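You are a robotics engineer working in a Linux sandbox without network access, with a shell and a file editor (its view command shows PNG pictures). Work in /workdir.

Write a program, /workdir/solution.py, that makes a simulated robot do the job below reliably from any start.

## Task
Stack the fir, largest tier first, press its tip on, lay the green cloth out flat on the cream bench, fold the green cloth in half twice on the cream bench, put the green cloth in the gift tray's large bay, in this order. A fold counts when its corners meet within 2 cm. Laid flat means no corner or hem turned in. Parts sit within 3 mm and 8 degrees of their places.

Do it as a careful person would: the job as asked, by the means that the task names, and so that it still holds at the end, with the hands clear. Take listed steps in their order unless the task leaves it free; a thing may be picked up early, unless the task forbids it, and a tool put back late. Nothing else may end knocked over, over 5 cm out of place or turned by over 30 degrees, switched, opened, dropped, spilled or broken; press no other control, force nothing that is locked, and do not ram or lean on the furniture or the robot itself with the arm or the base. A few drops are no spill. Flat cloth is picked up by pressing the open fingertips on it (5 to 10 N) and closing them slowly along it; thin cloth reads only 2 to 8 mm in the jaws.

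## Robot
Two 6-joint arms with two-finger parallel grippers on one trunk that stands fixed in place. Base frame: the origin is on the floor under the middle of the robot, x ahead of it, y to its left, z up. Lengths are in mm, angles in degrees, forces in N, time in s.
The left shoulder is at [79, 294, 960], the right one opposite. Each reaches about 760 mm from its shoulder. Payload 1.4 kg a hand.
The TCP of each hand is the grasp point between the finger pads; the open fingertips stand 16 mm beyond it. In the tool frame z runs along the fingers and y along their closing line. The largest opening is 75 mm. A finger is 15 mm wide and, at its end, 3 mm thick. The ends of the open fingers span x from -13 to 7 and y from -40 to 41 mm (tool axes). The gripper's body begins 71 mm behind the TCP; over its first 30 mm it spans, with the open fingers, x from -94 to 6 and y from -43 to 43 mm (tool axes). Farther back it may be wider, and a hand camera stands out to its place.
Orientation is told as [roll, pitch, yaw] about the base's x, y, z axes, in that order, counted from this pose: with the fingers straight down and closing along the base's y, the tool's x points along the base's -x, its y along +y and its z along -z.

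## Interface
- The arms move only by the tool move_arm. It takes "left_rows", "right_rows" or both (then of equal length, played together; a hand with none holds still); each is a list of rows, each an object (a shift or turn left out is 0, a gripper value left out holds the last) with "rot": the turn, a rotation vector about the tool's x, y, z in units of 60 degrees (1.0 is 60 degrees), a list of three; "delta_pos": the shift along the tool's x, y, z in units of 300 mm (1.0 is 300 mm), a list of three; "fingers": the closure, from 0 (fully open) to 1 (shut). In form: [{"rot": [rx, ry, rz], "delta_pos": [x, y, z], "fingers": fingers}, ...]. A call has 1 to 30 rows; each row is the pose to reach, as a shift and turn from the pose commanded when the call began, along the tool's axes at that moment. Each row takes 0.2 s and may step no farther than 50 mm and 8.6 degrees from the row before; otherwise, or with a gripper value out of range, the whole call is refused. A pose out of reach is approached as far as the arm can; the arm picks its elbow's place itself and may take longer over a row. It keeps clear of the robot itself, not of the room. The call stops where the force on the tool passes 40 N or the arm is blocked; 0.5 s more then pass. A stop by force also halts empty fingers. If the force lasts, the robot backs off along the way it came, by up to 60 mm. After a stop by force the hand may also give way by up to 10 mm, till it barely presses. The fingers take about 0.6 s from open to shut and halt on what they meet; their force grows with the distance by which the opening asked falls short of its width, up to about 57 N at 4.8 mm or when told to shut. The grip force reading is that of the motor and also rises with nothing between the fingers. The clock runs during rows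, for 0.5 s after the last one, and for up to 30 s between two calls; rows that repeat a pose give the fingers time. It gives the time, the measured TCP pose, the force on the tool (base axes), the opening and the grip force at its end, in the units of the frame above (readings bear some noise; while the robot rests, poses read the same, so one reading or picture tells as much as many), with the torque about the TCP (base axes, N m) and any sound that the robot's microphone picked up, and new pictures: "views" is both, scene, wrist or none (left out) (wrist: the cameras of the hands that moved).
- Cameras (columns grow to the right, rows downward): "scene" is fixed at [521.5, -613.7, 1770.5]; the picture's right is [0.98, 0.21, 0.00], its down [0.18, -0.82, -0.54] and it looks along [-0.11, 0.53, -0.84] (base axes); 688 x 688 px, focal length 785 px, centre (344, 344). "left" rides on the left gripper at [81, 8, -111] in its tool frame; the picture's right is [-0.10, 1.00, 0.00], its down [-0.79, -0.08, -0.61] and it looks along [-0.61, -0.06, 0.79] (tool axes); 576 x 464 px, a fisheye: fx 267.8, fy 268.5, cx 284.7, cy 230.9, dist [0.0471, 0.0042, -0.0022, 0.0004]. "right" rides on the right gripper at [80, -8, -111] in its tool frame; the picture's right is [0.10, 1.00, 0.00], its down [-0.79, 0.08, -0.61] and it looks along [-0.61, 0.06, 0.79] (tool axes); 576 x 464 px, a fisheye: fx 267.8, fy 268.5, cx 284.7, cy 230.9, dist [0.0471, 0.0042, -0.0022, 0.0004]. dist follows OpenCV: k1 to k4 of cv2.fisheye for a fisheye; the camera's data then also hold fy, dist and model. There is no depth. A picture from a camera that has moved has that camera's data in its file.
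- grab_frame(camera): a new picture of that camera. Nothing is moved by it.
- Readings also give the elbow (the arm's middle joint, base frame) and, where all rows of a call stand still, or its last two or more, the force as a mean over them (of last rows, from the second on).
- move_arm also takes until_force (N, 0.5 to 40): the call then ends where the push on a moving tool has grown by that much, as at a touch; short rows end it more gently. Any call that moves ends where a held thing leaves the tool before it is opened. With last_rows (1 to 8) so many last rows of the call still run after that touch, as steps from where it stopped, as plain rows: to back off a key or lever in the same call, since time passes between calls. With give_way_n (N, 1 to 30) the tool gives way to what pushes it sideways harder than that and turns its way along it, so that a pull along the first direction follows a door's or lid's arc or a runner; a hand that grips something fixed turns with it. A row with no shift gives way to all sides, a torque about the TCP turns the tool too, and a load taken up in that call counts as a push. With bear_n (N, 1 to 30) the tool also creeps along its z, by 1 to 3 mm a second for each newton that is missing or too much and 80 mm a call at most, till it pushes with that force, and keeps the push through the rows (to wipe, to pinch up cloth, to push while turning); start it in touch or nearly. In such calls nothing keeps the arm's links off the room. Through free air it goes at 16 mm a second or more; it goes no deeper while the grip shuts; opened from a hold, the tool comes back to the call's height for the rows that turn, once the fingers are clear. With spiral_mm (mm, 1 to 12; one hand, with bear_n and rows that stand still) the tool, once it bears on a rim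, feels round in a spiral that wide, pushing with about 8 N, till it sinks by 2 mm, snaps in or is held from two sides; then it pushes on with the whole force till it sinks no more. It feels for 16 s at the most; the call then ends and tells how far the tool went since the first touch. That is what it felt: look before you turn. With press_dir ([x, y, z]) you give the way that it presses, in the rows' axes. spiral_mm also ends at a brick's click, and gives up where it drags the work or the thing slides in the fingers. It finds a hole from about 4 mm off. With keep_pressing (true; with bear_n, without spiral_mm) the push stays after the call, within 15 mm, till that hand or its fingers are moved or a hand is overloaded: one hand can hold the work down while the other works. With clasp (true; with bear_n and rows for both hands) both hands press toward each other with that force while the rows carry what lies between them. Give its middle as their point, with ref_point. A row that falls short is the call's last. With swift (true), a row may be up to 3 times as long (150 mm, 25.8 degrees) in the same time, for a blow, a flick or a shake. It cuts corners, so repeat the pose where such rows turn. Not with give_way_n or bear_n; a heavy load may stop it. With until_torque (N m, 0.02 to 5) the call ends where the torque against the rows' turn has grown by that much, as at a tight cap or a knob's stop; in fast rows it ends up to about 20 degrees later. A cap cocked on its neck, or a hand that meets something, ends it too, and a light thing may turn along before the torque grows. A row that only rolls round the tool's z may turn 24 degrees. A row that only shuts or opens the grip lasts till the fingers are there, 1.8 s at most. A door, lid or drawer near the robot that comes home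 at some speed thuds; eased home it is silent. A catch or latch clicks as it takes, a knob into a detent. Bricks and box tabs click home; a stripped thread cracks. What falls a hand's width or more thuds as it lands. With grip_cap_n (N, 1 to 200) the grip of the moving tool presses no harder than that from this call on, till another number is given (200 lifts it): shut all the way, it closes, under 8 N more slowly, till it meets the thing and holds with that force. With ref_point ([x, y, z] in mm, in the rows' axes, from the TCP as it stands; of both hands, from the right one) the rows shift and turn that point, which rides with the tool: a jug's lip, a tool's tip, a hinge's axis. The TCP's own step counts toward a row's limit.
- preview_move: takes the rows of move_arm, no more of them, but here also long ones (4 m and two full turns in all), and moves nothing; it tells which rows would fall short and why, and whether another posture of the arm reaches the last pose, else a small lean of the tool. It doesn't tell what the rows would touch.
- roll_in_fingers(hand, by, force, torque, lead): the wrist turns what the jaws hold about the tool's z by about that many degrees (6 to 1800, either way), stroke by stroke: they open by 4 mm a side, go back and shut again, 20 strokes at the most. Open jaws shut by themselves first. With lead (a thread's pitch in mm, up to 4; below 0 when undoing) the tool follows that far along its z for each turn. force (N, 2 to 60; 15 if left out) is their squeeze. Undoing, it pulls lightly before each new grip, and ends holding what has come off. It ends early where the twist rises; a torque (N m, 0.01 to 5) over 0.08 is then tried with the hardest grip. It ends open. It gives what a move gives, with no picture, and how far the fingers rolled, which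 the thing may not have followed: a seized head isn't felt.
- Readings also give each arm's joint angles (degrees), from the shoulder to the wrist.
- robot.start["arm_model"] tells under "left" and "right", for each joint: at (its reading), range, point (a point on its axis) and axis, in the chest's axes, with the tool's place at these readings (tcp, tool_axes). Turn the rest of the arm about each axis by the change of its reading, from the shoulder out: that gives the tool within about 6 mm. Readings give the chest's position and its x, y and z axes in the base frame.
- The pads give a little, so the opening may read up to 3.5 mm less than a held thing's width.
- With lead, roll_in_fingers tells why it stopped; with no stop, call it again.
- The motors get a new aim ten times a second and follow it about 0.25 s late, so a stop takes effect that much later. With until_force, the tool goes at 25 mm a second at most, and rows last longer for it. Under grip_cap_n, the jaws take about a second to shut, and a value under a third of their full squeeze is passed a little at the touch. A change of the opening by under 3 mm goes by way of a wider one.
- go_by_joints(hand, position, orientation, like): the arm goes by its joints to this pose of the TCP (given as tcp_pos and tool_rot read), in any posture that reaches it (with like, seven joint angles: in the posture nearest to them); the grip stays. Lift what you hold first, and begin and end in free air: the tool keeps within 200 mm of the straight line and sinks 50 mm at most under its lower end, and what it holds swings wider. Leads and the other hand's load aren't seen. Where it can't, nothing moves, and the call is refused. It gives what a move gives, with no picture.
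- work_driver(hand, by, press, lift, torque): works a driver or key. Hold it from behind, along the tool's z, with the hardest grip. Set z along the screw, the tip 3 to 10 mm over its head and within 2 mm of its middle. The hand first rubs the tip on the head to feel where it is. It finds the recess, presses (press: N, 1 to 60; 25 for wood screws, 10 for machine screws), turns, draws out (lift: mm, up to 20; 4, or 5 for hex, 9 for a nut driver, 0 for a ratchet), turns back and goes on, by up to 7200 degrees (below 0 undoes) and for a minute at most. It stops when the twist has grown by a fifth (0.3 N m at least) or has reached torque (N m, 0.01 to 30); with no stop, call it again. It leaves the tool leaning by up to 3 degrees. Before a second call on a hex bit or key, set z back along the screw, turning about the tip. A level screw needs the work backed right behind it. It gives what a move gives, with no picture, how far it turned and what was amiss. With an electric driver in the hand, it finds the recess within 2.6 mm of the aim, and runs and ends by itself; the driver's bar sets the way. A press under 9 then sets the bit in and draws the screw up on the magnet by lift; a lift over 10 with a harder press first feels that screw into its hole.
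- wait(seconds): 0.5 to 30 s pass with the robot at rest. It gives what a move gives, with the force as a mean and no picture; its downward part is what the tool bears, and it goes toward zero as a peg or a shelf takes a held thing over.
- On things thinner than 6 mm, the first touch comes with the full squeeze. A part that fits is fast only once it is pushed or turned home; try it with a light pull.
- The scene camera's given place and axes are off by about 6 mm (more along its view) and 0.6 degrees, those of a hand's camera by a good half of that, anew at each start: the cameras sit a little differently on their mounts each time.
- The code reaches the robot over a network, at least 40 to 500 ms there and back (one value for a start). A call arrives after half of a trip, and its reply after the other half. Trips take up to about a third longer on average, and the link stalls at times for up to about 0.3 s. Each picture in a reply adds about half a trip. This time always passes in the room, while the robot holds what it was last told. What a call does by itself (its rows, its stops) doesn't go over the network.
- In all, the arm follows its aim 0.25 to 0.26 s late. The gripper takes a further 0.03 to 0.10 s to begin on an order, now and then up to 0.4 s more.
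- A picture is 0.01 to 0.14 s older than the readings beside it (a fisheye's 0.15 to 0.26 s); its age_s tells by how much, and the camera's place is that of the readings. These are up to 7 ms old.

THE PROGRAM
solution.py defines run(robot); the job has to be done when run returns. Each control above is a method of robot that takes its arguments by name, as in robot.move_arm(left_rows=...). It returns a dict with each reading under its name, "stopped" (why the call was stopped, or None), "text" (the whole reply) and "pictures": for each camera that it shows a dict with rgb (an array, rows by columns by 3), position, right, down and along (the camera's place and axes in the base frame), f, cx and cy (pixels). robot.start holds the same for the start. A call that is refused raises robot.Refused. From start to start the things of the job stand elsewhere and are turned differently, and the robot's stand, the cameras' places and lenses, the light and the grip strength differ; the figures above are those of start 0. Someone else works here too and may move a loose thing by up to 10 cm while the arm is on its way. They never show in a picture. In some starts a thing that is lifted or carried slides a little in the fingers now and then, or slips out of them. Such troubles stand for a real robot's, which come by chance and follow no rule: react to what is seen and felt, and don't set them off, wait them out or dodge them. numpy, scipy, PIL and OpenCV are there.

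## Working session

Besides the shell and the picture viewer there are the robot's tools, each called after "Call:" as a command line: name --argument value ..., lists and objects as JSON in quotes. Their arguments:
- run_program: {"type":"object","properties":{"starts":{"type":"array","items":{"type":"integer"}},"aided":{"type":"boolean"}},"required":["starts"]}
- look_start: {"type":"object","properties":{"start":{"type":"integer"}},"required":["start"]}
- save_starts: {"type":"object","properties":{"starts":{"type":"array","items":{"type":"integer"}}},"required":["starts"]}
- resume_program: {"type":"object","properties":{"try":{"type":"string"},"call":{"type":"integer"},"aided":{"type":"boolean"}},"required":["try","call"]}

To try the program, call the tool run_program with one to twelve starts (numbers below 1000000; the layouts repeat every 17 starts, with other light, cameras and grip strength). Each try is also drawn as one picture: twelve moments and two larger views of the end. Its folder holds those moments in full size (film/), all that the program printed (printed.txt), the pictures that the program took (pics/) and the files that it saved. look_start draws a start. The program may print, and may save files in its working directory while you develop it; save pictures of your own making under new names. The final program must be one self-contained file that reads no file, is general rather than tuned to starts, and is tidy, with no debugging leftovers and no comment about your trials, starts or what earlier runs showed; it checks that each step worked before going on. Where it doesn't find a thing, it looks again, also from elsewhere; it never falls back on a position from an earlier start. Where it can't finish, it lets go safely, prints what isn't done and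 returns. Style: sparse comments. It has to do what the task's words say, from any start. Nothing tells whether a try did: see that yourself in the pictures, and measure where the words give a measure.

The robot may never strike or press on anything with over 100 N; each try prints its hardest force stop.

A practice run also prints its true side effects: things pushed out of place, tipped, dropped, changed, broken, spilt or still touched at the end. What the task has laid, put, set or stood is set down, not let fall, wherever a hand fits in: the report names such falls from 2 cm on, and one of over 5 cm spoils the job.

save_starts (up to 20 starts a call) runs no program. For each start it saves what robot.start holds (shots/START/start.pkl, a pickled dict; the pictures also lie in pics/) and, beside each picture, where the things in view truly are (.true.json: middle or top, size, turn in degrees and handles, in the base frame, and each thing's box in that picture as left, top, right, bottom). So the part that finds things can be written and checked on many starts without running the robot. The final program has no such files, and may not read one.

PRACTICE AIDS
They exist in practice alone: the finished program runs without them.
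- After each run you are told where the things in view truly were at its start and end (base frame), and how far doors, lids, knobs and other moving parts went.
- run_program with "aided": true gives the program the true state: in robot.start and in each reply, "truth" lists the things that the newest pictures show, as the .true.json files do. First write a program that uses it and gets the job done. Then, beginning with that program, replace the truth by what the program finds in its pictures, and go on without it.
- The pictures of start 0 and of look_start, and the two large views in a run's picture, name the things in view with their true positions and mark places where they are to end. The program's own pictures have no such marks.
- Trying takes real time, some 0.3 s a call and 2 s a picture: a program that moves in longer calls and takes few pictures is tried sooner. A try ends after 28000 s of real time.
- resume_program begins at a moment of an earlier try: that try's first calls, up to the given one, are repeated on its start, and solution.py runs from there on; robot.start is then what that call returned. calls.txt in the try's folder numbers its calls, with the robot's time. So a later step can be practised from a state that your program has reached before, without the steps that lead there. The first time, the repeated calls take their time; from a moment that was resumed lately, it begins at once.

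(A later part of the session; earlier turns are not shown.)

```bash
cd /workdir; cat src/g_strokes.py dev/xlib.py dev/x8.py dev/build.sh dev/devtail.py
```

```text
# ------------------------------------------------------ hands on the cloth

def touch_pose(xy, height, R):
    """The pose whose fingertips are at a height over a point of the bench."""
    corner = lowest_corner(R) * (abs(R[2, 0]) > 0.05)
    return at(xy, BENCH_Z + height) - corner * [0.6, 0.6, 1], R


def pinch_stances(twists):
    return [(attitude(yaw + twist, lean), 0.1 * abs(lean) + 0.15 * abs(twist))
            for yaw in (90, 270) for twist in twists for lean in range(-30, 41, 5)]


# A stance is a rotation, counted from a station's bearing, and its cost.
SHUT_STANCES = [(attitude(yaw, lean) @ turn([0, 0, spin]), 0.1 * lean) for yaw in range(0, 360, 20)
                for lean in (10, 20, 30, 40) for spin in (0, 90, 180, 270)]
PINCH_STANCES = pinch_stances([0])
LOOSE_STANCES = pinch_stances([-30, -15, 0, 15, 30])
TILTS = at(grid([-84, -84], [85, 85], 4).reshape(-1, 2), 0.0)


class Stroke:
    """One hand's part in a move: stations (x, y, height, bearing) and the stances that would do at them."""

    def __init__(self, stations, gap, stances):
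        self.stations, self.gap, self.stances = np.array(stations, float), gap, stances
        self.hand = self.stance = None

    def moved(self, old, new):
        stroke = copy.copy(self)
        stroke.stations = np.column_stack([place(new, local(old, self.stations)), self.stations[:, 2:] + [0, new[2] - old[2]]])
        return stroke

    def then(self, other):
        return Stroke(np.vstack([self.stations, other.stations]), self.gap, self.stances)

    def pose(self, k, rise=0.0):
        x, y, height, angle = self.stations[k]
        return touch_pose([x, y], height + rise, turn([0, 0, angle]) @ self.stance)

    def merits(self, hand):
        turns, costs = map(np.array, zip(*self.stances))
        spare = np.full(len(turns), 15.0)
        for x, y, height, angle in np.vstack([self.stations, self.stations + [0, 0, 45, 0]]):
            spare = np.minimum(spare, slack(hand.side, at([x, y], BENCH_Z + height), turn([0, 0, angle]) @ turns))
            if spare.max() < 4:
                break
        return np.where(spare >= 4, 0.5 * spare - costs, -np.inf)

    def choices(self, cell, hand):
        """The best ways for a hand to do it, as (merit, stroke, the arm's spheres at each station)."""
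        merits, found = self.merits(hand), []
        for i in np.argsort(-merits)[:min(70, np.isfinite(merits).sum())]:
            stroke = copy.copy(self)
            stroke.hand, stroke.stance = hand, self.stances[i][0]
            poses = [stroke.pose(k) for k in range(len(self.stations))]
            room = min(cell.clearance(hand, *pose, self.gap, alone=True) for pose in poses)
            if room > 10:
                found.append((merits[i] + 0.2 * min(room, 25), stroke, [arm_balls(hand.side, *pose, self.gap) for pose in poses]))
        return found

    def in_reach(self):
        return all(self.hand.reaches(*self.pose(k, rise)) for k in range(len(self.stations)) for rise in (0, 40))


def cast_strokes(cell, strokes, count=1):
    """The best few ways to give one or two strokes to the hands, as (merit, strokes with hand and stance)."""
    options, best = [], []
    for hands in (cell.hands, cell.hands[::-1]):
        if all(np.isfinite(stroke.merits(hand)).any() for stroke, hand in zip(strokes, hands)):
            options += itertools.product(*(stroke.choices(cell, hand) for stroke, hand in zip(strokes, hands)))
    for option in sorted(options, key=lambda option: -sum(choice[0] for choice in option)):
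        merits, cast, balls = zip(*option)
        if len(best) == count and sum(merits) <= best[-1][0]:
            break
        room = min(ball_gap(*pair) for pair in zip(*balls)) if len(cast) > 1 else 30
        if room > 14 and all(stroke.in_reach() for stroke in cast):
            best = sorted(best + [(sum(merits) - 0.3 * max(30 - room, 0), cast)], key=lambda entry: -entry[0])[:count]
    return best


def tilted_way(hand, poses):
    """The poses, each tilted as far as the arm needs to reach it."""
    turns = Rotation.from_rotvec(TILTS, degrees=True).as_matrix()
    spare = np.array([slack(hand.side, p, turns @ R) for p, R in (hand.as_read(*pose) for pose in poses)])
    wanted = np.minimum(np.arange(len(poses)) + 1, 4.5)
    tilts = np.zeros((len(poses), 3))
    for _ in range(3):
        tilts[1:-1] = gaussian_filter1d(tilts, 0.8, axis=0, mode='nearest')[1:-1]
        tilts = TILTS[(np.minimum(spare, wanted[:, None]) - 0.05 * cdist(tilts, TILTS)).argmax(1)]
    return [(p, turn(tilt) @ R) for (p, R), tilt in zip(poses, tilts)]


def ways_margin(cell, ways):
    """The least room or joint slack on ways that the hands go together."""
    margins = []
    for poses in zip(*ways.values()):
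        for hand, pose in zip(ways, poses):
            margins += [slack(hand.side, *hand.as_read(*pose)), cell.clearance(hand, *pose, 20, alone=True) - 8]
        if len(ways) > 1:
            margins.append(ball_gap(*(arm_balls(hand.side, *pose, 20) for hand, pose in zip(ways, poses))) - 12)
    say('   margins', np.reshape(margins, (-1, 3 * len(ways) - 1)).min(0), np.reshape(margins, (-1, 3 * len(ways) - 1)).argmin(0))  #dev
    return min(margins)


def stages(*frames):
    """Planar frames some 30 mm apart, through the given ones."""
    legs = [np.linspace(a, b, int(norm((b - a) * [1, 1, 3]) / 30) + 2)[1:] for a, b in zip(frames, frames[1:])]
    return np.vstack([frames[0], *legs])


def carried(spots, frames):
    """The tracks of some spots that ride with the frames."""
    return np.stack([place(frame, local(frames[0], spots)) for frame in frames], -2)


def strain(mass, tracks):
    """How far cloth that moves on some tracks would be ahead of the fingers or beside them, and so apt to bunch."""
    line = np.linspace(tracks[0], tracks[-1], 7)[:, None, :-1]
    steps = np.diff(mass, axis=1)
    front, aside = dot(mass[:, :-1] - line, unit(steps)), dot(mass[:, :-1] - line, perp(unit(steps)))
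    return np.sqrt(np.average((np.maximum(front, -0.1 * front) + 0.6 * np.abs(aside)).min(0) ** 2, weights=norm(steps) + 1e-9))


def bite(yaw, slope, slant, spin=-90):
    """Jaws above and below a hem. They point along the yaw, downward by a slope and along the hem by a slant."""
    return attitude(yaw, 90 - slope) @ turn([0, 0, spin]) @ turn([0, -slant, 0])


def finger_choices(cell, hand, track, apart):
    """Ways for a shut hand's tip along a track, leaning to the side that apart names, as (merit, poses, spheres)."""
    tilts = TILTS[(norm(TILTS) < 56) & (TILTS % 8 == 0).all(1)]
    turns, found = Rotation.from_rotvec(tilts, degrees=True).as_matrix(), []
    for yaw in range(-150, 181, 30):
        stances = turns @ attitude(yaw, 0)
        spare = np.array([np.minimum(*(slack(hand.side, at(xy, BENCH_Z + z), stances) for z in (0, 40))) for xy in track])
        for splay in (0, 16, 32) if apart.any() else (0,):
            lean = wish = splay * np.cross(UP, at(apart, 0.0))
            for _ in range(2):
                best = (np.minimum(spare, 9) - 0.1 * cdist(lean, tilts)).argmax(1)
                lean = gaussian_filter1d(tilts[best], 0.8, axis=0, mode='nearest')
            if spare[np.arange(len(track)), best].min() < 5:
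                continue
            poses = [touch_pose(xy, 1.0, turn(tilt) @ attitude(yaw, 0)) for xy, tilt in zip(track, lean)]
            room = min(cell.clearance(hand, *pose, 0, alone=True) for pose in poses)
            if room > 10:
                merit = 0.3 * min(room, 25) - 0.1 * norm(lean).max() - 0.1 * norm(lean - wish).max() - 0.005 * abs(yaw)
                found.append((merit, poses, [arm_balls(hand.side, *pose, 0) for pose in poses]))
    return found


def finger_ways(cell, tracks):
    """Give one or two tracks on the bench to the shut hands. Returns their poses, or None."""
    options = []
    for hands in (cell.hands, cell.hands[::-1]):
        if (any(norm(track - SHOULDER[hand.side][:2]).max() > 650 for hand, track in zip(hands, tracks))
                or ((tracks[0] - tracks[-1])[:, 1] * np.sign(SHOULDER[hands[0].side][1])).min() < -10):
            continue
        choices = [finger_choices(cell, hand, track, unit(track - other)) for hand, track, other in zip(hands, tracks, tracks[::-1])]
        for option in itertools.product(*choices):
            merits, ways, balls = zip(*option)
            room = min(ball_gap(*pair) for pair in zip(*balls)) if len(ways) > 1 else 50
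            if room > 25:
                options.append((sum(merits) + 0.2 * min(room, 50), dict(zip(hands, ways))))
    for _, ways in sorted(options, key=lambda option: -option[0]):
        if all(slack(hand.side, *hand.as_read(*pose)) > 2 for hand, way in ways.items() for pose in way):
            return ways
    return None


class Lift:
    """The hands pinch the cloth, hoist it till it hangs free, and lay it down trailing behind them.

    Its frames lie midway between the pinches and point along the trailing cloth. At the end the
    fingers lean back by tilt, open to release and draw out from the cloth by draw.
    """

    def __init__(self, grips, trail, goals, hang, tilt=0.0, release=40.0, draw=0.0, floor=0.0, over=40.0, level=True, low=8.0, taut=0.0):
        self.grips, self.goals, self.hang = grips, goals, hang
        self.frame = np.array([*np.mean([grip.stations[0, :2] for grip in grips], 0), trail])
        self.tilt, self.release, self.draw, self.floor, self.over, self.level = tilt, release, draw, floor, over, level
        self.low, self.taut = low, taut
        self.cast = self.goal = self.legs = None

    def plan(self, cell):
        """Choose a goal, hands and stances. Tells whether there are any that do."""
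        for goal in self.goals:
            strokes = [grip.then(grip.moved(self.frame, goal)) if self.level else grip for grip in self.grips]
            for _, cast in cast_strokes(cell, strokes, 8):
                ways, ends = self.ways(cast, goal)
                if ways_margin(cell, ways) > 0:
                    self.cast, self.goal = cast, goal
                    self.legs = [{hand: way[a:b] for hand, way in ways.items()} for a, b in zip(ends, ends[1:])]
                    say('plan', self.frame, goal, [(s.hand.side, Rotation.from_matrix(s.pose(0)[1] @ DOWN).as_euler('xyz', degrees=True), Rotation.from_matrix(ways[s.hand][ends[2] - 1][1] @ DOWN).as_euler('xyz', degrees=True)) for s in cast])  #dev
                    return True
        return False

    def ways(self, cast, goal):
        """The hands' poses, and where the hoisting, the laying and the leaving begin and end among them."""
        start, end, back = at(self.frame, 0.0), at(goal, self.floor), at(heading(goal[2]), 0.0)
        high = (self.hang + self.over) * UP
        top = end + (self.hang + 35) * back + high
        knots = [start, at(start + 0.35 * (top - start), 0.0) + high, top, end + (self.hang - 30) * back + (self.hang - 25) * UP,
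                 end + self.low * UP, end - self.draw * back + 24 * UP, end - self.draw * back + 50 * UP]
        legs = [[start]] + [np.linspace(a, b, int(norm(b - a) / 30) + 2)[1:] for a, b in zip(knots, knots[1:])]
        ends = np.cumsum([len(leg) for leg in legs])[[0, 2, 4, 6]]
        swing, ways = wrap(goal[2] - self.frame[2]), {}
        for stroke in cast:
            (p, R), poses = stroke.pose(0), []
            for k, middle in enumerate(np.vstack(legs), 1):
                about = turn(np.interp(k, [3, ends[1]], [0, swing]) * UP)
                tilt = turn(np.interp(k, ends[1:3], [0, self.tilt]) * np.cross(back, UP))
                poses.append((middle + about @ (p - start + np.interp(k, [2, 5], [0, self.taut / 2]) * at(unit(stroke.stations[0, :2] - start[:2]), 0.0)), tilt @ about @ R))
            ways[stroke.hand] = tilted_way(stroke.hand, poses)
        return ways, ends


CAMS = {0: [521.5, -613.7, 1770.5], 1: [372.6, -1211.0, 1659.7], 2: [624.9, -1571.3, 1806.6], 3: [464.9, -1012.9, 1949.3], 4: [541.3, 654.4, 1662.6], 5: [495.0, 741.3, 1519.6], 6: [213.9, -777.4, 1666.1], 7: [552.3, 870.9, 1549.3], 8: [58.1, 837.9, 1484.3], 9: [291.2, -887.2, 1470.5], 10: [572.0, 682.7, 1718.8], 11: [458.2, -754.1, 1652.9], 12: [675.0, 655.3, 1686.7], 13: [506.8, 692.4, 1680.7], 14: [335.0, -895.3, 1414.1], 15: [661.9, -830.5, 1424.7], 16: [613.0, 672.9, 1626.8], 22: [85.1, -712.2, 1690.9], 39: [486.9, -1230.2, 1707.0], 56: [-91.2, -1307.6, 2136.5], 73: [-97.4, -837.8, 1449.9], 90: [569.4, -1301.0, 1577.3], 107: [-257.2, -1306.9, 2057.9], 124: [-84.1, -1197.5, 1610.6], 141: [-38.8, -874.2, 1444.6], 158: [-80.6, -831.1, 1473.8], 175: [273.8, -999.3, 1409.9], 192: [446.2, -939.5, 1515.1]}
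def start_no(robot):
    return min(CAMS, key=lambda s: norm(np.array(CAMS[s]) - robot.start['pictures']['scene']['position']))
def setup(robot, hands=('left', 'right')):
    cell = Cell(robot); cell.learn_room()
    g = robot.truth['gift tray']; tg = np.array([*g['centre'][:2], 0]); cell.W = lambda p: place(cell.tray, local(tg, p))
    cell.post = cell.W(np.array(tg[:2]) + [-115, 50])
    for h in hands: cell.warm_up(getattr(cell, h))
    return cell
def look(cell, tag, aside=True):
    if aside: view = cell.overlook(cell.bench_points())
    else:
        cell.reply = {'pictures': {}}; view = View(cell.picture('scene')).posed(cell.camera.t, cell.camera.R)
    t = cell.robot.truth['green cloth']; P = cell.W(t['own_corners'])
    say('LOOK', tag, np.round(at(P, np.array(t['own_corners'])[:, 2])).astype(int).tolist(), t['lies_open'], t['top_z']); stash(cell, tag, view, corners=P)
    return P
def on_cloth(xy, z, R):
    return at(xy, z + 1) - lowest_corner(R) * [0.6 * (abs(R[2, 0]) > 0.05)] * [1, 1, 0] - lowest_corner(R) * UP, R
def jaws(cell, hand, stations, prefer=0):
    best = -1e9, None
    for flip in (90, -90):
        for lean in range(-25, 41, 5):
            poses = [on_cloth(xy, z, attitude(b + flip, lean)) for xy, z, b in stations]
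            spare = min(slack(hand.side, *hand.as_read(*pose)) for pose in poses)
            room = min(cell.clearance(hand, *pose, 75, alone=True) for pose in poses)
            merit = 0.4 * min(spare, 12) + 5 * min(spare, 0) + min(room, 15) - 0.15 * abs(lean - prefer)
            if merit > best[0]: best = merit, [R for _, R in poses], flip, lean, spare, room
    say('jaws', hand.side, best[2:])
    return best[1]
def hover(cell, hand, xy, R, gap=75):
    cell.travel(hand, *on_cloth(xy, BENCH_Z + 55, R), gap, views='wrist')
    stash(cell, 'hover', cell.glance(hand))
def pinch(cell, spots, gap, force, rows=6, shift=None):
    cell.follow({h: [(*on_cloth(xy, BENCH_Z + 35, R), gap)] for h, (xy, R) in spots.items()})
    aims = cell.press({h: on_cloth(xy, BENCH_Z, R) for h, (xy, R) in spots.items()}, force)
    cell.follow({h: [(*h.pushing(p + (0 if shift is None else t * at(shift[h], 0.)), R, force), gap * (1 - t)) for t in np.linspace(0, 1, rows + 1)[1:]] for h, (p, R) in aims.items()}, rest=1)
    say('PINCH', [h.width for h in spots])
def wrist(cell, hand, tag):
    view = hand.eye(cell.picture(hand.side)); view.hand = hand.pose; stash(cell, tag, view)
VAR = dict(y0=20, drapes=4, turn=20, most=50, gap=50, taut=0, reach=50, arc=0.42)
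def snap(C, tag):
    cell = C.cell; cell.reply = {'pictures': {}}; view = View(cell.picture('scene')).posed(cell.camera.t, cell.camera.R)
    t = cell.robot.truth.get('green cloth'); say('SNAP', tag, t and np.int32(t['own_corners']).tolist())
    stash(cell, tag, view, raw=np.mean([h.pose[0] for h in cell.hands if h.gap < 1] or [cell.right.pose[0]], 0), half=max(C.size) * .5 + 90)
def seen(cloth, view, tag='look'):
    cell = cloth.cell; t = cell.robot.truth.get('green cloth'); S = cloth.sheet; kw = {}
    say('SHEET', S.frame, [round(f.depth) for f in S.flaps], np.round(norm(S.corners - np.roll(S.corners, -1, 0))), 'area', round(area(S.outline) / np.prod(S.size), 3))
    if t and 'gift tray' in cell.robot.truth:
        tg = np.array([*cell.robot.truth['gift tray']['centre'][:2], 0]); T = np.array(t['own_corners']); kw['corners'] = P = place(cell.tray, local(tg, T))
        say('TRUE', np.round(at(P, T[:, 2])).astype(int).tolist(), t['lies_open'], t['top_z'])
    stash(cell, tag, view, centre=S.frame[:2], polys=[S.corners], half=max(S.size) * 0.5 + 80, **kw)
def peek(cloth, hand, tag):
    if VAR.get('peek'): wrist(cloth.cell, hand, tag)
def cloth_job(C, v):
    VAR.update(turn=(20, 8)[v % 2], most=(50, 95)[v // 2 % 2], reach=(45, 60, 35)[v % 3])
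    say('VAR', VAR)
    C.flatten(); step('f'); C.fold_hanging(); step('g'); C.fold_over(); step('p'); C.pack()
def experiment(robot):
    cell = Cell(robot); cell.learn_room(); Fir(cell).build()
    step('c'); C = Cloth(cell); C.look(); cloth_job(C, start_no(robot))
#!/bin/bash
cd /workdir
if [ "$1" = final ]; then cat src/[a-z]_*.py | grep -v '#dev$' > solution.py
else cat src/[a-z]_*.py "$@" dev/devtail.py > solution.py; fi
python3 -m py_compile solution.py && wc -l solution.py; date

import pickle, time, traceback
np.set_printoptions(precision=1, suppress=True, linewidth=250, legacy='1.25')
def say(*a):
    import re
    print(re.sub(r'\[ ', '[', re.sub(r'(?<=\S) +', ' ', ' '.join(map(str, a)))), file=open('say.txt', 'a'))
KNOWN = ('stopped', 'text', 'time_s', 'chest', 'truth', 'pictures', 'left_', 'right_', 'left joints', 'right joints')
def trace(cell, hand, n, options):
    r = cell.reply
    extra = {k: v for k, v in r.items() if not k.startswith(KNOWN)}
    say('  .', len(cell.robot.log) - 1, hand.side[0], 't', r['time_s'], 'n', n, hand.pose[0], 'e', hand.reading[0] - hand.aim[0], 'F', hand.force, 'w', hand.width, r['stopped'] or '', extra or '')
class Spy:
    def __init__(self, robot):
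        self.robot, self.start, self.Refused = robot, robot.start, robot.Refused
        if 'scene' not in robot.start['pictures']: self.start = {**robot.start, **{k: v for k, v in robot.grab_frame(camera='scene').items() if k in ('pictures', 'truth')}}
        self.log = [('start', {}, robot.start)]; self.truth = {}; self.keep(self.start); self.stash = []
    def keep(self, r):
        for o in r.get('truth') or []: self.truth[o['name']] = o
    def __getattr__(self, name):
        def call(**kw):
            r = getattr(self.robot, name)(**kw)
            self.log.append((name, kw, {**r, 'pictures': dict(r['pictures'])}))
            if r['pictures']: self.keep(r)
            return r
        return call
STEP = ['']
def step(name): STEP[0] = name; say('STEP', name)
def stash(cell, tag, view=None, **kw):
    cell.robot.stash.append(dict(tag=tag, step=STEP[0], call=len(cell.robot.log) - 1, bench=cell.bench, tray=cell.tray, **({} if view is None else dict(t=view.t, R=view.R, blind=np.packbits(view.blind), hand=getattr(view, 'hand', None))), **kw))
_run = globals().get('experiment') or run
def run(robot):
    spy = Spy(robot); t0 = time.process_time()
    try:
        _run(spy)
    except Exception:
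        say(traceback.format_exc()); print(traceback.format_exc().strip().split("\n")[-1][-80:])
    finally:
        say('cpu', time.process_time() - t0)
        pickle.dump(spy.log, open('log.pkl', 'wb')); pickle.dump(spy.stash, open('stash.pkl', 'wb'))
```

```bash
cd /workdir; cat src/e_fir.py; cat dev/lib.py dev/film.py dev/an7.py dev/rep.py
```

```text
# ----------------------------------------------------------------- the fir

class Part:
    """A turned piece, as rings of (radius, height)."""

    def __init__(self, name, *rings):
        self.name, self.radius, self.height = name, rings[0][0], rings[-1][1]
        circle = heading(np.arange(0, 360, 5))
        self.points = np.vstack([at(radius * circle, z) for radius, z in rings])

    def outline(self, view, base, R=np.eye(3), swell=0.0):
        scale = 1 + swell / self.radius
        pixels = view.project(base + (self.points * [scale, scale, 1]) @ R.T)
        normals = heading(np.arange(0, 360, 10))
        return pixels[(pixels @ normals.T).argmax(0)], normals


TIERS = [Part(name + ' tier', (radius, 0.0), (radius, 6.7), (radius - 9, 17.0)) for name, radius in
         (('largest', 29.0), ('large', 25.7), ('middle', 22.5), ('small', 19.2), ('smallest', 16.0))]
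TIP = Part('tip', (13.0, 0.0), (13.0, 10.0), (1.0, 31.0))
FOOT = Part('foot', (42.0, 0.0), (42.0, 14.0))
POST_RADIUS = 4.0
POST_TOP_Z = TRAY_FLOOR_Z + 128
FIRST_SEAT_Z = TRAY_FLOOR_Z + 35
FIR_ENVELOPE = ((30, FIRST_SEAT_Z + 30), (23, FIRST_SEAT_Z + 62), (16, FIRST_SEAT_Z + 118))


def fit_part(view, part, centre, spread=3.0):
    """Where a part stands on the bench, how much wider it looks than it is, and how well it fits."""
    def draw(x):
        return part.outline(view, at(centre + x[:2], BENCH_Z), swell=x[2])

    x, _, matched = fit_edges(view.red, view.blind, draw, np.diag([spread ** 2, spread ** 2, 4.0]), 12, noise=0.5)
    return centre + x[:2], x[2], matched.mean()


def green_spots(view):
    """Middle and radius of each small round green thing, taken to stand on the bench."""
    spots, green = [], cv2.GaussianBlur(view.green, (0, 0), 1.0)
    # The higher levels part neighbours that touch in the picture; the cloth's squares are too pale for them.
    for level, core in ((0.06, 0.17), (0.14, 0.35), (0.3, 0.37)):
        for contour in cv2.findContours(np.uint8(green > level), cv2.RETR_EXTERNAL, cv2.CHAIN_APPROX_NONE)[0]:
            if len(contour) < 16 or cv2.contourArea(contour) < 30:
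                continue
            points = view.cast(contour[:, 0], BENCH_Z + 4)
            away = unit(points.mean(0) - view.t[:2])
            depth, across = points @ away, points @ perp(away)
            radius = np.ptp(across) / 2
            centre = (depth.min() + radius) * away + (across.min() + radius) * perp(away)
            if not 9 < radius < 38 or np.ptp(depth) > 130 or any(norm(centre - spot) < 15 for spot, _ in spots):
                continue
            fits = [(part, *fit_part(view, part, centre)) for part in TIERS + [TIP] if -9.1 < part.radius - radius < 5]
            part, centre, swell, quality = max(fits, key=lambda fit: fit[3] - 0.1 * abs(fit[2]))
            inside = cv2.fillPoly(np.zeros(green.shape, np.uint8), [contour], 1) > 0
            if quality > 0.6 and np.percentile(green[inside], 85) > core and view.blind[inside].mean() < 0.3:
                spots.append((centre, part.radius + swell + 0.4))
    return spots


def find_foot(view, tray):
    """The middle of the dark red disc in the tray, or None."""
    cells = place(tray, grid(-TRAY_SIZE / 2, TRAY_SIZE / 2, 2.0))
    redness = np.float32(view.sample(view.green, at(cells, TRAY_FLOOR_Z + FOOT.height)))
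    redness = np.float32(redness < np.median(redness) - 0.07)
    disc = np.float32(cv2.getStructuringElement(cv2.MORPH_ELLIPSE, (41, 41)))
    cover = cv2.filter2D(redness, -1, disc / disc.sum(), borderType=cv2.BORDER_CONSTANT)
    if cover.max() < 0.3:
        return None
    centre = cells[np.unravel_index(cover.argmax(), cover.shape)]
    x = fit_edges(view.grey, view.blind, lambda x: FOOT.outline(view, at(centre + x, TRAY_FLOOR_Z)), 9 * np.eye(2), 20)[0]
    return centre + x


def find_post_top(view, guess):
    """The middle of the post's pale end in a hand's view, or None."""
    cells = guess + grid([-16, -16], [16, 16], 0.5)
    plan = np.log(np.maximum(view.sample(view.red, at(cells, POST_TOP_Z)), 0) + 30)
    circle = heading(np.arange(0, 360, 15))
    index = grid([0, 0], plan.shape, 1)[..., None, ::-1]
    drop = pick(plan, index + circle * 2 * (POST_RADIUS - 1.2)) - pick(plan, index + circle * 2 * (POST_RADIUS + 1.2))
    score = np.clip(drop, -0.3, 0.3).mean(-1)
    centre = cells[np.unravel_index(score.argmax(), score.shape)]

    def draw(x):
        rim = at(centre + x[:2] + (POST_RADIUS + x[2]) * circle, POST_TOP_Z)
        return view.project(rim), view.normals(rim, -circle)

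    x, _, matched = fit_edges(view.red, view.blind, draw, np.diag([0.5, 0.5, 0.04]), 15, noise=0.5)
    say('   post top', centre + x[:2], 'from', guess, round(score.max(), 2), matched.mean(), round(x[2], 2))  #dev
    return centre + x[:2] if score.max() > 0.15 and matched.mean() > 0.7 else None


class Fir:
    """Stacks the tiers on the post and presses the tip on."""

    # Leaning back, the gripper's body passes beside the post and the camera looks down it.
    THREADING_LEANS = (-21, -17, -25)
    FETCHING_LEANS = (0, 15, 28, 36, 42, 46, 49)
    SIGHT_OFFSET = 1.3  # a held part lies this much nearer to the camera's side than its outline shows

    def __init__(self, cell):
        self.cell = cell
        self.loose = TIERS + [TIP]

    def build(self):
        cell = self.cell
        self.survey(cell.camera)
        seat = FIRST_SEAT_Z
        for part in TIERS + [TIP]:
            for _ in range(8):
                felt = self.mount(part, seat)
                if felt and self.seen_seated(seat):
                    break
                self.survey()
                if part not in cell.parts and (felt or self.seen_seated(seat)):
                    break
            else:
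                raise Failed(f'the {part.name} is not on the fir')
            self.loose.remove(part)
            seat += part.height
        if 'snap' not in cell.heard:
            raise Failed('the tip did not snap onto the post')

    def survey(self, view=None):
        """Find the foot and the loose parts; a hand looks for what the scene camera misses."""
        cell = self.cell
        view = view or cell.overlook(cell.bench_points())
        cell.parts = {}
        self.note_foot(view)
        self.note_parts(view, self.loose)
        cell.warm_up(cell.right)
        for hand, x, y, lean in ((cell.right, 400, -80, 22), (cell.right, 300, -200, 0), (cell.right, 420, -330, 25),
                                 (cell.left, 380, 60, 15), (cell.left, 380, 280, 15)):
            missing = [part for part in self.loose if part not in cell.parts]
            if not missing and cell.post is not None:
                break
            cell.warm_up(hand)
            cell.make_way(cell.other(hand))
            p = np.array([x, cell.bench[1] + y, 940.0])
            cell.travel(hand, p, attitude(bearing(p - SHOULDER[hand.side]), lean), 75, views='wrist')
            view = cell.glance(hand)
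            self.note_foot(view)
            self.note_parts(view, missing)
        say('survey', cell.post, {p.name: c for p, c in cell.parts.items()})  #dev

    def note_foot(self, view):
        if self.cell.post is None:
            self.cell.post = find_foot(view, self.cell.tray)

    def note_parts(self, view, parts, near=None):
        """Tell some parts in a view by their size. Returns those seen."""
        cell = self.cell
        taken = [centre for part, centre in cell.parts.items() if part not in parts]
        spots = [(centre, radius) for centre, radius in green_spots(view)
                 if cell.on_bench(centre, -10) and (near is None or norm(centre - near) < 130)
                 and all(norm(centre - other) > 25 for other in taken) and not self.behind_post(view, centre)]
        say('   spots', [(np.round(c, 1).tolist(), round(float(r), 1)) for c, r in spots])  #dev
        if not spots:
            return []
        misfit = np.array([[abs(part.radius - radius) / (3 if norm(cell.parts.get(part, 0) - centre) < 15 else 1)
                            for centre, radius in spots] for part in parts])
        seen = {parts[i]: spots[j][0] for i, j in zip(*linear_sum_assignment(np.minimum(misfit, 3) ** 2))
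                if misfit[i, j] < (2.5 if near is None else 1.2)}
        cell.parts = {part: centre for part, centre in cell.parts.items()
                      if all(norm(centre - other) > 15 for other in seen.values())} | seen
        return list(seen)

    def behind_post(self, view, centre):
        if self.cell.post is None:
            return False
        stack = np.array([[*self.cell.post, FIRST_SEAT_Z + 17 * k, 8] for k in range(7 - len(self.loose))])
        return screened(view.t, at(centre, BENCH_Z + 8), stack)

    @staticmethod
    def hold_pose(centre, z, R):
        """The pose at which the fingertips' lowest corner is level with a part's base, on its diameter."""
        return at(centre, z) - lowest_corner(R) * [0.3, 0.3, 1], R

    def best_attitude(self, hand, part, centre, leans, heights, prefer=None):
        """The merit and rotation of the roomiest way to hold a part at some heights over a place."""
        cell, best = self.cell, (-np.inf, None)
        radial = bearing(centre - SHOULDER[hand.side][:2])
        for rank, lean in enumerate(leans):
            for twist in range(-110, 111, 10):
                R = attitude(radial + twist, lean)
                poses = [self.hold_pose(centre, z, R) for z in heights]
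                spare = min(slack(hand.side, *pose) for pose in poses)
                if spare < -8:
                    continue
                room = min(cell.clearance(hand, *pose, self.opening(part), centre, alone=True) for pose in poses)
                merit = min(room, 16) + 0.4 * min(spare, 12) - 1.5 * rank - 0.03 * abs(twist - (prefer or 0))
                if room > 3 and merit > best[0] and all(hand.reaches(*pose) for pose in poses):
                    best = merit, R
        return best

    @staticmethod
    def opening(part):
        return min(75.0, 2 * part.radius + 20)

    def mount(self, part, seat):
        cell, hand = self.cell, self.cell.right
        if part not in cell.parts or cell.post is None:
            return False
        heights = (BENCH_Z, BENCH_Z + 45, BENCH_Z + 80)
        R = self.best_attitude(hand, part, cell.parts[part], self.THREADING_LEANS, heights, 50)[1]
        if R is None:
            if not self.fetch(part):
                return False
            R = self.best_attitude(hand, part, cell.parts[part], self.THREADING_LEANS, heights, 50)[1]
        held = R is not None and self.pick_up(hand, part, R)
        return held and self.thread(hand, part, held, seat)

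    def fetch(self, part):
        """Bring a part that lies awkwardly to a free place where the right hand can take it."""
        cell = self.cell
        heights = (BENCH_Z, BENCH_Z + 45)
        ways = [(*self.best_attitude(hand, part, cell.parts[part], self.FETCHING_LEANS + self.THREADING_LEANS, heights), hand)
                for hand in cell.hands]
        _, R, hand = max(ways, key=lambda way: way[0] + 3 * (way[2] is cell.right))
        if R is None:
            raise Failed(f'the {part.name} is out of reach')
        cell.warm_up(hand)
        spot, there = self.free_place(hand, part, np.degrees(np.arcsin(-R[2, 0])), cell.parts[part])
        say('fetch', part.name, hand.side, spot)  #dev
        return self.pick_up(hand, part, R) and self.put_down(hand, part, spot, there)

    def free_place(self, hand, part, lean, near):
        """A roomy place beside the tray, and the rotation with which the hand sets a part there."""
        cell, heights = self.cell, (BENCH_Z, BENCH_Z + 45)
        others = [centre for other, centre in cell.parts.items() if other is not part]
        places = []
        for spot in place(cell.tray, grid([-100, TRAY_SIZE[1] / 2 + 45], [260, TRAY_SIZE[1] / 2 + 200], 20).reshape(-1, 2)):
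            room = min([norm(spot - centre) for centre in others] + [110])
            if room > 66 and norm(spot - SHOULDER['right'][:2]) < 545:
                places.append((room - 0.1 * norm(spot - near), spot))
        for _, spot in sorted(places, key=lambda entry: -entry[0]):
            R = self.best_attitude(hand, part, spot, [lean], heights)[1]
            if R is not None and self.best_attitude(cell.right, part, spot, self.THREADING_LEANS[:1], heights, 50)[0] > 16:
                return spot, R
        raise Failed(f'there is no free place for the {part.name}')

    def holds(self, hand, part):
        return -5 < hand.width - 2 * part.radius < 2

    def put_down(self, hand, part, spot, R):
        cell = self.cell
        cell.travel(hand, *self.hold_pose(spot, BENCH_Z + 42, R), step=30)
        kept = self.holds(hand, part)
        if kept:
            cell.press({hand: self.hold_pose(spot, BENCH_Z, R)}, 2.0)
            cell.grip(hand, self.opening(part))
            cell.glide(hand, *self.hold_pose(spot, BENCH_Z + 45, R), step=20)
            cell.parts[part] = spot
        hand.load = 0.0
        return kept

    def pick_up(self, hand, part, R):
        """Take a part by its rim. Returns its base and axes in the hand's frame, or None."""
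        cell = self.cell
        cell.make_way(cell.other(hand))
        planned = cell.parts[part]
        say('pick', part.name, hand.side, planned, Rotation.from_matrix(R @ DOWN).as_euler('xyz', degrees=True))  #dev
        cell.travel(hand, *self.hold_pose(planned, BENCH_Z + 45 + max(0, -70 * R[2, 0]), R), 75, views='wrist')
        if part not in self.note_parts(cell.glance(hand), self.loose, planned) or norm(cell.parts[part] - planned) > 12:
            return None
        centre = cell.parts[part]
        if cell.clearance(hand, *self.hold_pose(centre, BENCH_Z, R), self.opening(part), centre) < 0:
            return None
        del cell.parts[part]
        cell.glide(hand, *self.hold_pose(centre, BENCH_Z + 36, R), self.opening(part))
        cell.press({hand: self.hold_pose(centre, BENCH_Z, R)}, 2.0)
        cell.drive({hand: [(*hand.aim, gap) for gap in (2 * part.radius + 3, 0, 0)]})
        p, grasp = hand.pose
        if self.holds(hand, part):
            cell.glide(hand, *self.hold_pose(centre, BENCH_Z + 45, R), step=15)
        if not self.holds(hand, part):
            cell.grip(hand, self.opening(part))
            cell.glide(hand, *self.hold_pose(centre, BENCH_Z + 45, R), step=20)
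            return None
        hand.load = part.radius
        return (at(centre, BENCH_Z) - at(p, self.hold_pose(centre, BENCH_Z, R)[0][2])) @ grasp * [1, 0, 1], grasp.T

    def see_held(self, view, part, held):
        """The held part's base in the hand's frame as the hand's view shows it, or None."""
        (p, R), (base, axes) = view.hand, held

        def draw(x):
            return part.outline(view, p + R @ base + at(x, 0.0), R @ axes, x[2])

        x, _, matched = fit_edges(view.red, view.blind, draw, np.diag([6.0, 6.0, 0.3]), 12, noise=0.5)
        say('   held', base, x, round(matched.mean(), 2))  #dev
        return base + at(x[:2] + self.SIGHT_OFFSET * unit(R[:2, 0]), 0.0) @ R if matched.mean() > 0.5 else None

    def sight(self, hand, part, held, R):
        """Look at the post's end and the held part in one picture. Returns the part's base, or None."""
        cell = self.cell
        for aside in (48, 60, 40):
            spot = cell.post - aside * unit(R[:2, 0])
            cell.travel(hand, at(spot, POST_TOP_Z + 14) - R @ held[0], R, step=30, views='wrist')
            if not self.holds(hand, part):
                return None
            view = cell.glance(hand)
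            base, top = self.see_held(view, part, held), find_post_top(view, cell.post)
            stash(cell, 'sight', view, post=cell.post, top=top, held=held, base=base, part=part.name)  #dev
            if top is None:
                foot = find_foot(view, cell.tray)
                cell.post = cell.post if foot is None else foot
            else:
                cell.post = top
                if base is not None:
                    return base
        return None

    def thread(self, hand, part, held, seat):
        """Slide a held part down the post and let go of it on its seat."""
        cell = self.cell
        lean = np.degrees(np.arcsin(-held[1][0, 2]))
        R = self.best_attitude(hand, part, cell.post, [lean], (seat, POST_TOP_Z + 15), 50)[1]
        if R is None:
            raise Failed('the post is out of reach')
        R = turn(np.degrees(np.cross(R @ held[1][:, 2], UP))) @ R

        def over(z):
            return at(cell.post, z) - R @ base, R

        def height():
            p, now = hand.pose
            return (p + now @ base)[2]

        for attempt in range(5):
            base = self.sight(hand, part, held, R)
            if base is None:
                break
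            cell.follow({hand: [over(POST_TOP_Z + 12), over(POST_TOP_Z + 6)]}, step=14, rest=2, views='wrist')
            cell.glance(hand)
            nudge = 1.5 * heading(120 * attempt) * (attempt > 1)
            for _ in range(5):
                off = cell.post + nudge - (hand.pose[0] + hand.pose[1] @ base)[:2]
                say('   off', off)  #dev
                if norm(off) < 0.6:
                    break
                cell.drive({hand: [(hand.aim[0] + at(0.8 * off, 0.0), hand.aim[1], 0)]})
            drop = height() - POST_TOP_Z + 6
            cell.drive({hand: [(hand.aim[0] - k * drop * UP, hand.aim[1], 0) for k in (0.25, 0.5, 0.75, 1, 1, 1)]})
            if self.press_home(hand, over(seat), height) if part is TIP else self.slide_down(hand, part, over, height, seat):
                cell.glide(hand, *over(height()))
                cell.grip(hand, self.opening(part))
                hand.load = 0.0
                cell.glide(hand, *over(POST_TOP_Z + 35), step=25)
                return True
            cell.glide(hand, *over(POST_TOP_Z + 14), step=10)
        if self.holds(hand, part):
            self.put_down(hand, part, *self.free_place(hand, part, lean, cell.post))
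        hand.load = 0.0
        return False

    def slide_down(self, hand, part, over, height, seat):
        for z in (POST_TOP_Z - 12, seat - 1.5, seat - 6):
            self.cell.glide(hand, *over(z), step=10, rest=2)
            if not self.holds(hand, part) or height() > POST_TOP_Z - 7:
                return False
            if height() < seat + 4:
                break
        return height() < seat + 8

    def press_home(self, hand, pose, height):
        """Push the tip down till it snaps. Once it is low on the post it is never lifted, as the fir would come along."""
        cell = self.cell
        for force in (5, 10, 15, 20):
            cell.glide(hand, *hand.pushing(*pose, force), step=3, rest=2)
            if force >= 15 if 'snap' in cell.heard else force >= 10 and height() > POST_TOP_Z - 4.5:
                break
        return 'snap' in cell.heard or height() < POST_TOP_Z - 8

    def seen_seated(self, seat):
        """Whether the scene camera sees the post covered just over a seat."""
        cell = self.cell
        across = perp(unit(cell.post - cell.camera.t[:2]))
        points = at(along(cell.post - 6 * across, cell.post + 6 * across, 1), seat + 3)
        view = cell.overlook(points)
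        say('   seated', view.sample(view.green, points).min())  #dev
        return view.sample(view.green, points).min() > 0.06


import glob,pickle,json,sys,time
for _f in sorted(glob.glob('/workdir/src/[a-y]_*.py')): exec(compile(open(_f).read(),_f,'exec'))
np.set_printoptions(precision=1, suppress=True, linewidth=200)
def load(s):
    d=pickle.load(open(f'/workdir/shots/{s}/start.pkl','rb'))
    t={o['name']:o for o in json.load(open(f'/workdir/shots/{s}/pics/000_scene.true.json'))['things']}
    return d,t
def rundir(n): n=str(n).split(':'); return glob.glob(f'/workdir/runs/{int(n[0]):03d}_*'+(f'start{n[1]}' if n[1:] else ''))[0]
def loadlog(n): return pickle.load(open(rundir(n)+'/log.pkl','rb'))
def show(view,pts=(),scale=2,crop=None,gamma=1):
    im=cv2.resize((255*(view.rgb[...,::-1]/255)**gamma).astype(np.uint8),None,fx=scale,fy=scale,interpolation=cv2.INTER_CUBIC)
    for k,P in enumerate(pts):
        P=np.atleast_2d(P)
        for q in (view.project(P) if P.shape[-1]==3 else P): cv2.circle(im,tuple(np.int32((q+0.5)*scale)),1,[(0,0,255),(255,0,255),(0,255,255),(255,255,0)][k%4],-1)
    if crop is not None: x0,y0,x1,y1=[int(scale*int(c)) for c in crop]; im=im[y0:y1,x0:x1]
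    return im
def sheet(ims,cols,name='a'):
    H=max(i.shape[0] for i in ims); W=max(i.shape[1] for i in ims)
    ims=[cv2.copyMakeBorder(i,0,H-i.shape[0],0,W-i.shape[1],0) for i in ims]
    while len(ims)%cols: ims.append(0*ims[0])
    cv2.imwrite(f'/workdir/dev/{name}.jpg',np.vstack([np.hstack(ims[i:i+cols]) for i in range(0,len(ims),cols)]))
def trueview(s,pic=None):
    d,t=load(s); v=View(pic or d['pictures']['scene']); b=np.array([*t['cream bench']['top'][:2],0]); g=np.array([*t['gift tray']['centre'][:2],0])
    P,B=room_edges(b,g,local(g,v.t))
    def draw(x): w=v.moved(x,v.t); return w.project(P),w.normals(P,B)
    x,_,m=fit_edges(v.grey,v.blind,draw,np.diag(np.square([10,10,10,.5,.5,.5])),25)
    return v.moved(x,v.t)
VERB=[0]
def say(*a):
    if VERB[0]: print(*a)
def stash(*a,**k): pass
def step(*a): say(*a)
def trace(*a): pass
def loadstash(n): return pickle.load(open(rundir(n)+'/stash.pkl','rb'))
def stview(log,st,cam=None):
    pics=log[st['call']][2]['pictures']; cam=cam or ('scene' if st.get('hand') is None else min((c for c in pics if c!='scene'),key=lambda c:norm(np.array(pics[c]['position'])-st['t'])))
    v=View(pics[cam]).posed(st['t'],st['R']); v.hand=st.get('hand'); v.blind=np.unpackbits(st['blind'])[:v.blind.size].reshape(v.blind.shape)>0
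    return v

from lib import *
# film.py size cols runs... [-t tags]
a=sys.argv[1:]; tags=None
if '-t' in a: tags=a[a.index('-t')+1].split(','); a=a[:a.index('-t')]
W=int(a[0]); ims=[]
for n in a[2:]:
    log=loadlog(n); k=0
    cnt={}
    for st in loadstash(n):
        cnt[st['tag']]=cnt.get(st['tag'],-1)+1; st['tag']+=str(cnt[st['tag']])
        if 't' not in st or (st['tag'][:5] in ('hover','sight') if tags is None else not any(t in (st['tag'],st['tag'].rstrip('0123456789'),st.get('step'),st.get('step','')+'.'+st['tag'].rstrip('0123456789')) for t in tags)): continue
        v=stview(log,st)
        if 'raw' in st:
            c=st['raw']*[1,1,.5]+[0,0,370]; q=v.project(c); h=st.get('half',280)*v.f[0]/norm(c-v.t)
            im=cv2.warpAffine(show(v,scale=1,gamma=.75),np.array([[W/2/h,0,W/2-q[0]*W/2/h],[0,W/2/h,W/2-q[1]*W/2/h]]),(W,W))
        elif v.lens is None:
            c=st['centre'] if 'centre' in st else np.mean(st['corners'],0); h=st.get('half',270)
            P=at(grid(c-h,c+h,2*h/W)[:W,:W],742.)[::-1,::-1]
            im=np.uint8(np.clip(1.2*np.stack([v.sample(v.rgb[...,j],P) for j in (2,1,0)],-1),0,255)).copy()
            px=lambda q: np.int32(W-1-(np.asarray(q)[...,:2]-c+h)[...,::-1]*W/2/h)
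            for nm,q in zip('ABCD',st.get('corners',[])): cv2.circle(im,tuple(px(q)),2,(0,0,255),-1); cv2.putText(im,nm,tuple(px(q)+3),0,.4,(0,0,255),1)
            for poly in st.get('polys',[]): cv2.polylines(im,[px(poly)],True,(255,0,255),1)
        else: im=cv2.resize(show(v,scale=1,crop=(130,70,440,380),gamma=.7),(W,W))
        cv2.putText(im,f"{n} {st['tag']}",(3,12),0,.4,(255,0,0),1); ims.append(im); k+=1
    if k>int(a[1])/2:
        while len(ims)%int(a[1]): ims.append(0*ims[0])
sheet(ims,int(a[1]))
from lib import *
for d in sorted(glob.glob(f'/workdir/runs/{int(sys.argv[1]):03d}_*')):
    s=d.split('start')[1]; n=f'{sys.argv[1]}:{s}'; log=loadlog(n); T={}
    for k in range(len(log)):
        for o in log[k][2].get('truth') or []: T[o['name']]=o
        for st in [x for x in (loadstash(n) if k==0 else S) if x['call']==k and x['tag']=='in']:
            edge=T['cream bench']['top'][1]+450; C=np.array(T['green cloth']['own_corners'])-[0,edge,740]
            print(s,st['step'],np.int32(C).tolist(),'tip',local(st['bench'],st['hand'][0])[1].round(1)-450,st['hand'][0][2].round(),'w',log[k+1][2]['left_grip_width'],np.round(log[k+1][2]['left_wrist_force']))
        if k==0: S=loadstash(n)
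# per look: lies_open, skew, corner mismatches; pinch widths in between
from lib import *
import re
for d in sorted(glob.glob(f'/workdir/runs/{int(sys.argv[1]):03d}_*'),key=lambda d:int(d.split('start')[1].split('_')[0])):
    out=[]
    for l in open(d+'/say.txt'):
        if l.startswith('PINCH'): out.append('w'+l[7:-2].replace(', ','/'))
        if l.startswith('slide'): out.append('SL')
        if l.startswith('STEP'): out.append('|'+l[5:-1])
        if l.startswith('TRUE'):
            P=np.array(eval(l[5:l.index(']]')+2]))[:,:2]; o=float(l.split()[-2])
            if o>.85: s=f'[{o} sk{wrap(bearing(P[0]-P[1]+P[3]-P[2])-bearing(P[3]-P[0]+P[2]-P[1])-90,180):.1f}]'
            elif .42<o<.58 and norm(P[0]-P[3])<70: s=f'[{o} {norm(P[0]-P[3]):.0f},{norm(P[1]-P[2]):.0f}]'
            elif o<=.42: s=f'[{o} {cdist(P,P).max():.0f}]'
            else: s=f'[{o}]'
            if not out or out[-1]!=s: out.append(s)
    print(d.split('start')[1],' '.join(out)[:int((sys.argv[2:] or [220])[0])])
```

```bash
cd /workdir/dev; python3 an7.py 23; python3 film.py 300 6 23:0 23:2 23:3 23:7 23:9 23:12 -t g.in,p.in
```

```text
0 g [[498, -349, 1], [502, -344, 1], [494, 24, -22], [491, 20, -19]] tip 7.199999999999989 738.0 w 13.2 [-0. -1.  0.]
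0 p [[500, -54, 1], [502, -48, 1], [508, -138, 1], [508, -128, 2]] tip 8.199999999999989 739.0 w 8.8 [-1. -1.  1.]
12 g [[476, -348, 1], [478, -344, 1], [483, 19, -25], [481, 18, -23]] tip 8.199999999999989 738.0 w 2.9 [0. 1. 1.]
12 p [[475, -130, 1], [477, -125, 1], [474, -146, 1], [474, -138, 6]] tip 7.899999999999977 739.0 w 5.5 [0. 0. 3.]
2 g [[491, -347, 1], [493, -343, 1], [485, 18, -25], [484, 16, -24]] tip 7.100000000000023 738.0 w 2.8 [-0. -1.  2.]
2 p [[487, -123, 1], [489, -117, 1], [488, -144, 7], [489, -133, 6]] tip 7.399999999999977 737.0 w 7.1 [ 0.  1. -2.]
3 g [[505, -348, 1], [506, -344, 1], [501, 25, -20], [501, 21, -18]] tip 8.699999999999989 739.0 w 11.9 [-1. -0.  0.]
3 p [[502, -129, 1], [503, -123, 1], [475, -93, 18], [462, -82, 14]] tip 7.800000000000011 739.0 w 2.4 [ 0. -0.  1.]
7 g [[475, -343, 1], [477, -337, 1], [480, 17, -35], [476, 15, -30]] tip 8.100000000000023 737.0 w 1.7 [-1. -2.  2.]
7 p [[473, -156, 1], [476, -148, 1], [476, -106, 4], [481, 14, -47]] tip 7.899999999999977 739.0 w 7.7 [0. 3. 1.]
9 g [[493, -346, 1], [496, -345, 1], [499, 24, -23], [487, 21, -22]] tip 7.800000000000011 737.0 w 2.5 [-2.  0.  1.]
9 p [[495, -123, 1], [499, -119, 1], [492, -147, 1], [480, -141, 2]] tip 7.899999999999977 738.0 w 3.6 [ 0. -1.  2.]
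```

View /workdir/dev/a.jpg

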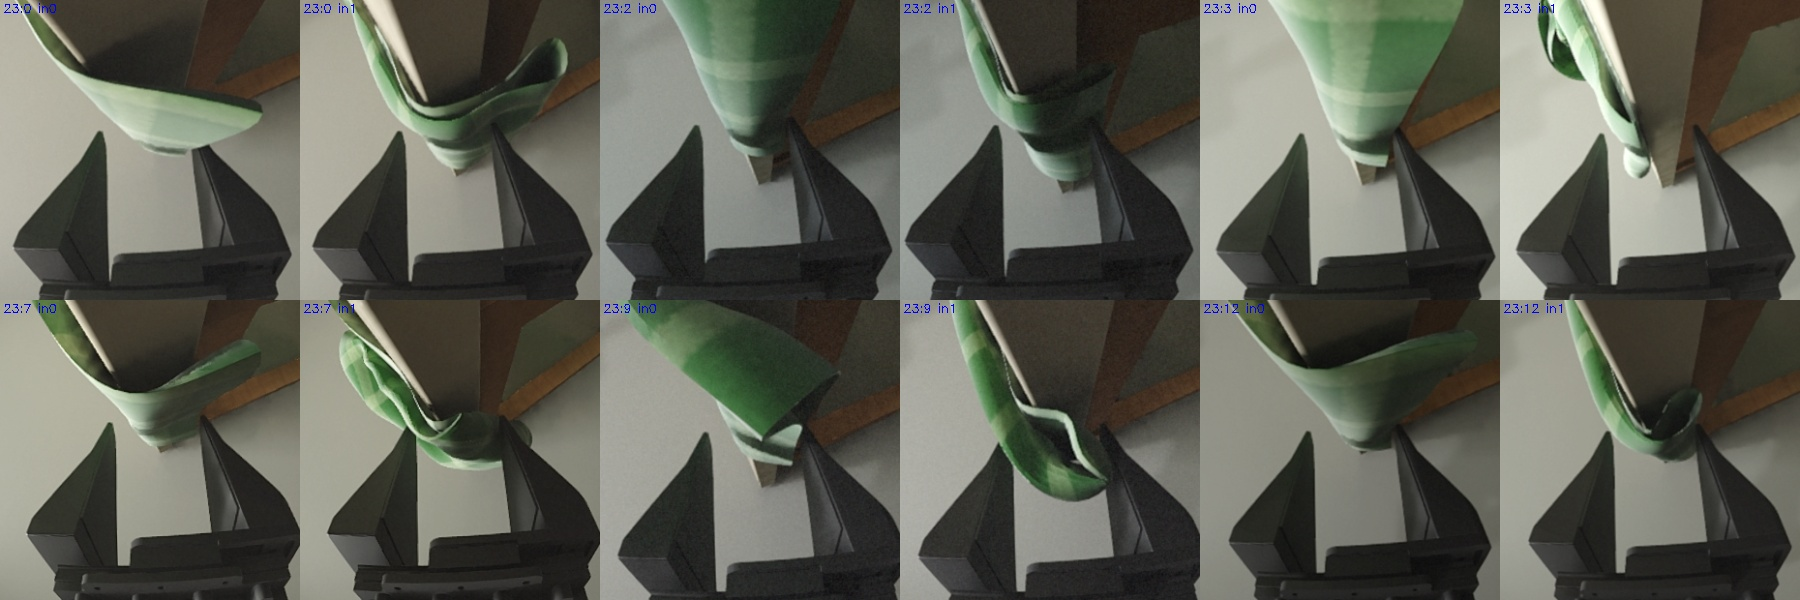

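```bash
cd /workdir/dev; python3 film.py 290 6 23:12 23:9 23:2 -t g.half,p.look,p.meet,p.pass,p.over; grep -n "STEP\|TRUE\|SNAP\|^edge" ../runs/023_*start12/say.txt | tail -22 | cut -c1-200; grep -A1 "STEP [gp]" ../runs/023_*start12/say.txt | cut -c1-100;  grep -B6 "STEP [gp]" ../runs/023_*start12/say.txt | grep "^ *\. " | cut -c1-100
```

```text
452:TRUE [[250, 283, 741], [247, -11, 741], [623, -15, 748], [529, 152, 741]] 0.93 754.0
453:STEP d
478:TRUE [[194, 100, 702], [381, -106, 741], [641, 171, 747], [454, 215, 741]] 0.94 754.0
501:TRUE [[231, -55, 741], [518, -66, 741], [521, 314, 747], [356, 219, 741]] 0.92 752.0
541:TRUE [[254, -71, 741], [552, -59, 741], [545, 312, 747], [246, 308, 741]] 1.0 747.0
542:STEP f
560:SNAP hang [[516, -71, 786], [538, -71, 794], [542, 306, 788], [520, 301, 783]]
570:TRUE [[484, -73, 741], [486, -69, 741], [490, 311, 744], [489, 306, 741]] 0.52 759.0
571:STEP g
572:edge [444.9 302.2] -90.6 194 [(20, 50), (26, 40)]
587:TRUE [[484, 114, 741], [486, 118, 741], [491, 483, 714], [489, 480, 717]] 0.5 759.0
588:edge [444.1 489.4] -90.4 7 [(20, 50), (26, 40)]
595:SNAP half [[476, 107, 741], [479, 112, 741], [473, 274, 868], [463, 277, 864]]
599:TRUE [[484, 112, 741], [486, 117, 741], [483, 95, 741], [483, 104, 747]] 0.29 764.0
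600:STEP p
601:edge [386.5 271. ] -92.1 225 [(20, 50), (26, 40)]
617:TRUE [[483, 332, 741], [485, 337, 741], [482, 316, 741], [482, 324, 746]] 0.25 755.0
618:edge [385.9 492.5] -92.6 3 [(20, 50), (26, 40)]
630:SNAP pass [[462, -13, 789], [459, -12, 794], [453, -6, 774], [452, -16, 786]]
636:SNAP pass [[479, 48, 786], [474, 42, 791], [458, 7, 771], [464, 0, 784]]
640:SNAP over [[434, -246, 778], [440, -239, 793], [420, -166, 773], [425, -149, 797]]
644:TRUE [[440, -240, 746], [458, -220, 746], [445, -196, 747], [430, -219, 746]] 0.23 794.0
STEP g
edge [444.9 302.2] -90.6 194 [(20, 50), (26, 40)]
--
STEP p
edge [386.5 271. ] -92.1 225 [(20, 50), (26, 40)]
  . 307 r t 556.6 n 7 [329. -43.1 789.6] e [-1. -0.5 -1.4] F [-0.4 0.2 -1.8] w 15.9 
  . 307 l t 556.6 n 7 [330.3 284.6 789.6] e [0.3 -1.3 -1.4] F [0.2 0.3 -1.5] w 15.7 
  . 308 l t 559.9 n 13 [274.1 299.4 982.7] e [-0.9 -0.6 -2.2] F [0. -0.5 -0.1] w 15.7 
  . 309 r t 563.2 n 13 [360.1 -300.4 983.6] e [0.1 -0.4 -1.4] F [0.5 -0.7 0.4] w 15.9 
  . 324 l t 594.4 n 27 [440.5 265.7 860.3] e [-1.1 -1.3 -1. ] F [-1.5 0.1 -0.1] w 2.6 
  . 326 l t 598.7 n 17 [440.4 131.8 757.9] e [0.4 -0.4 -0.1] F [-1. 0.8 0.6] w 2.6 
  . 327 l t 602.4 n 14 [440.2 83.8 827.3] e [0.6 1.1 -0.7] F [1.3 -2.3 -2. ] w 15.7 
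```

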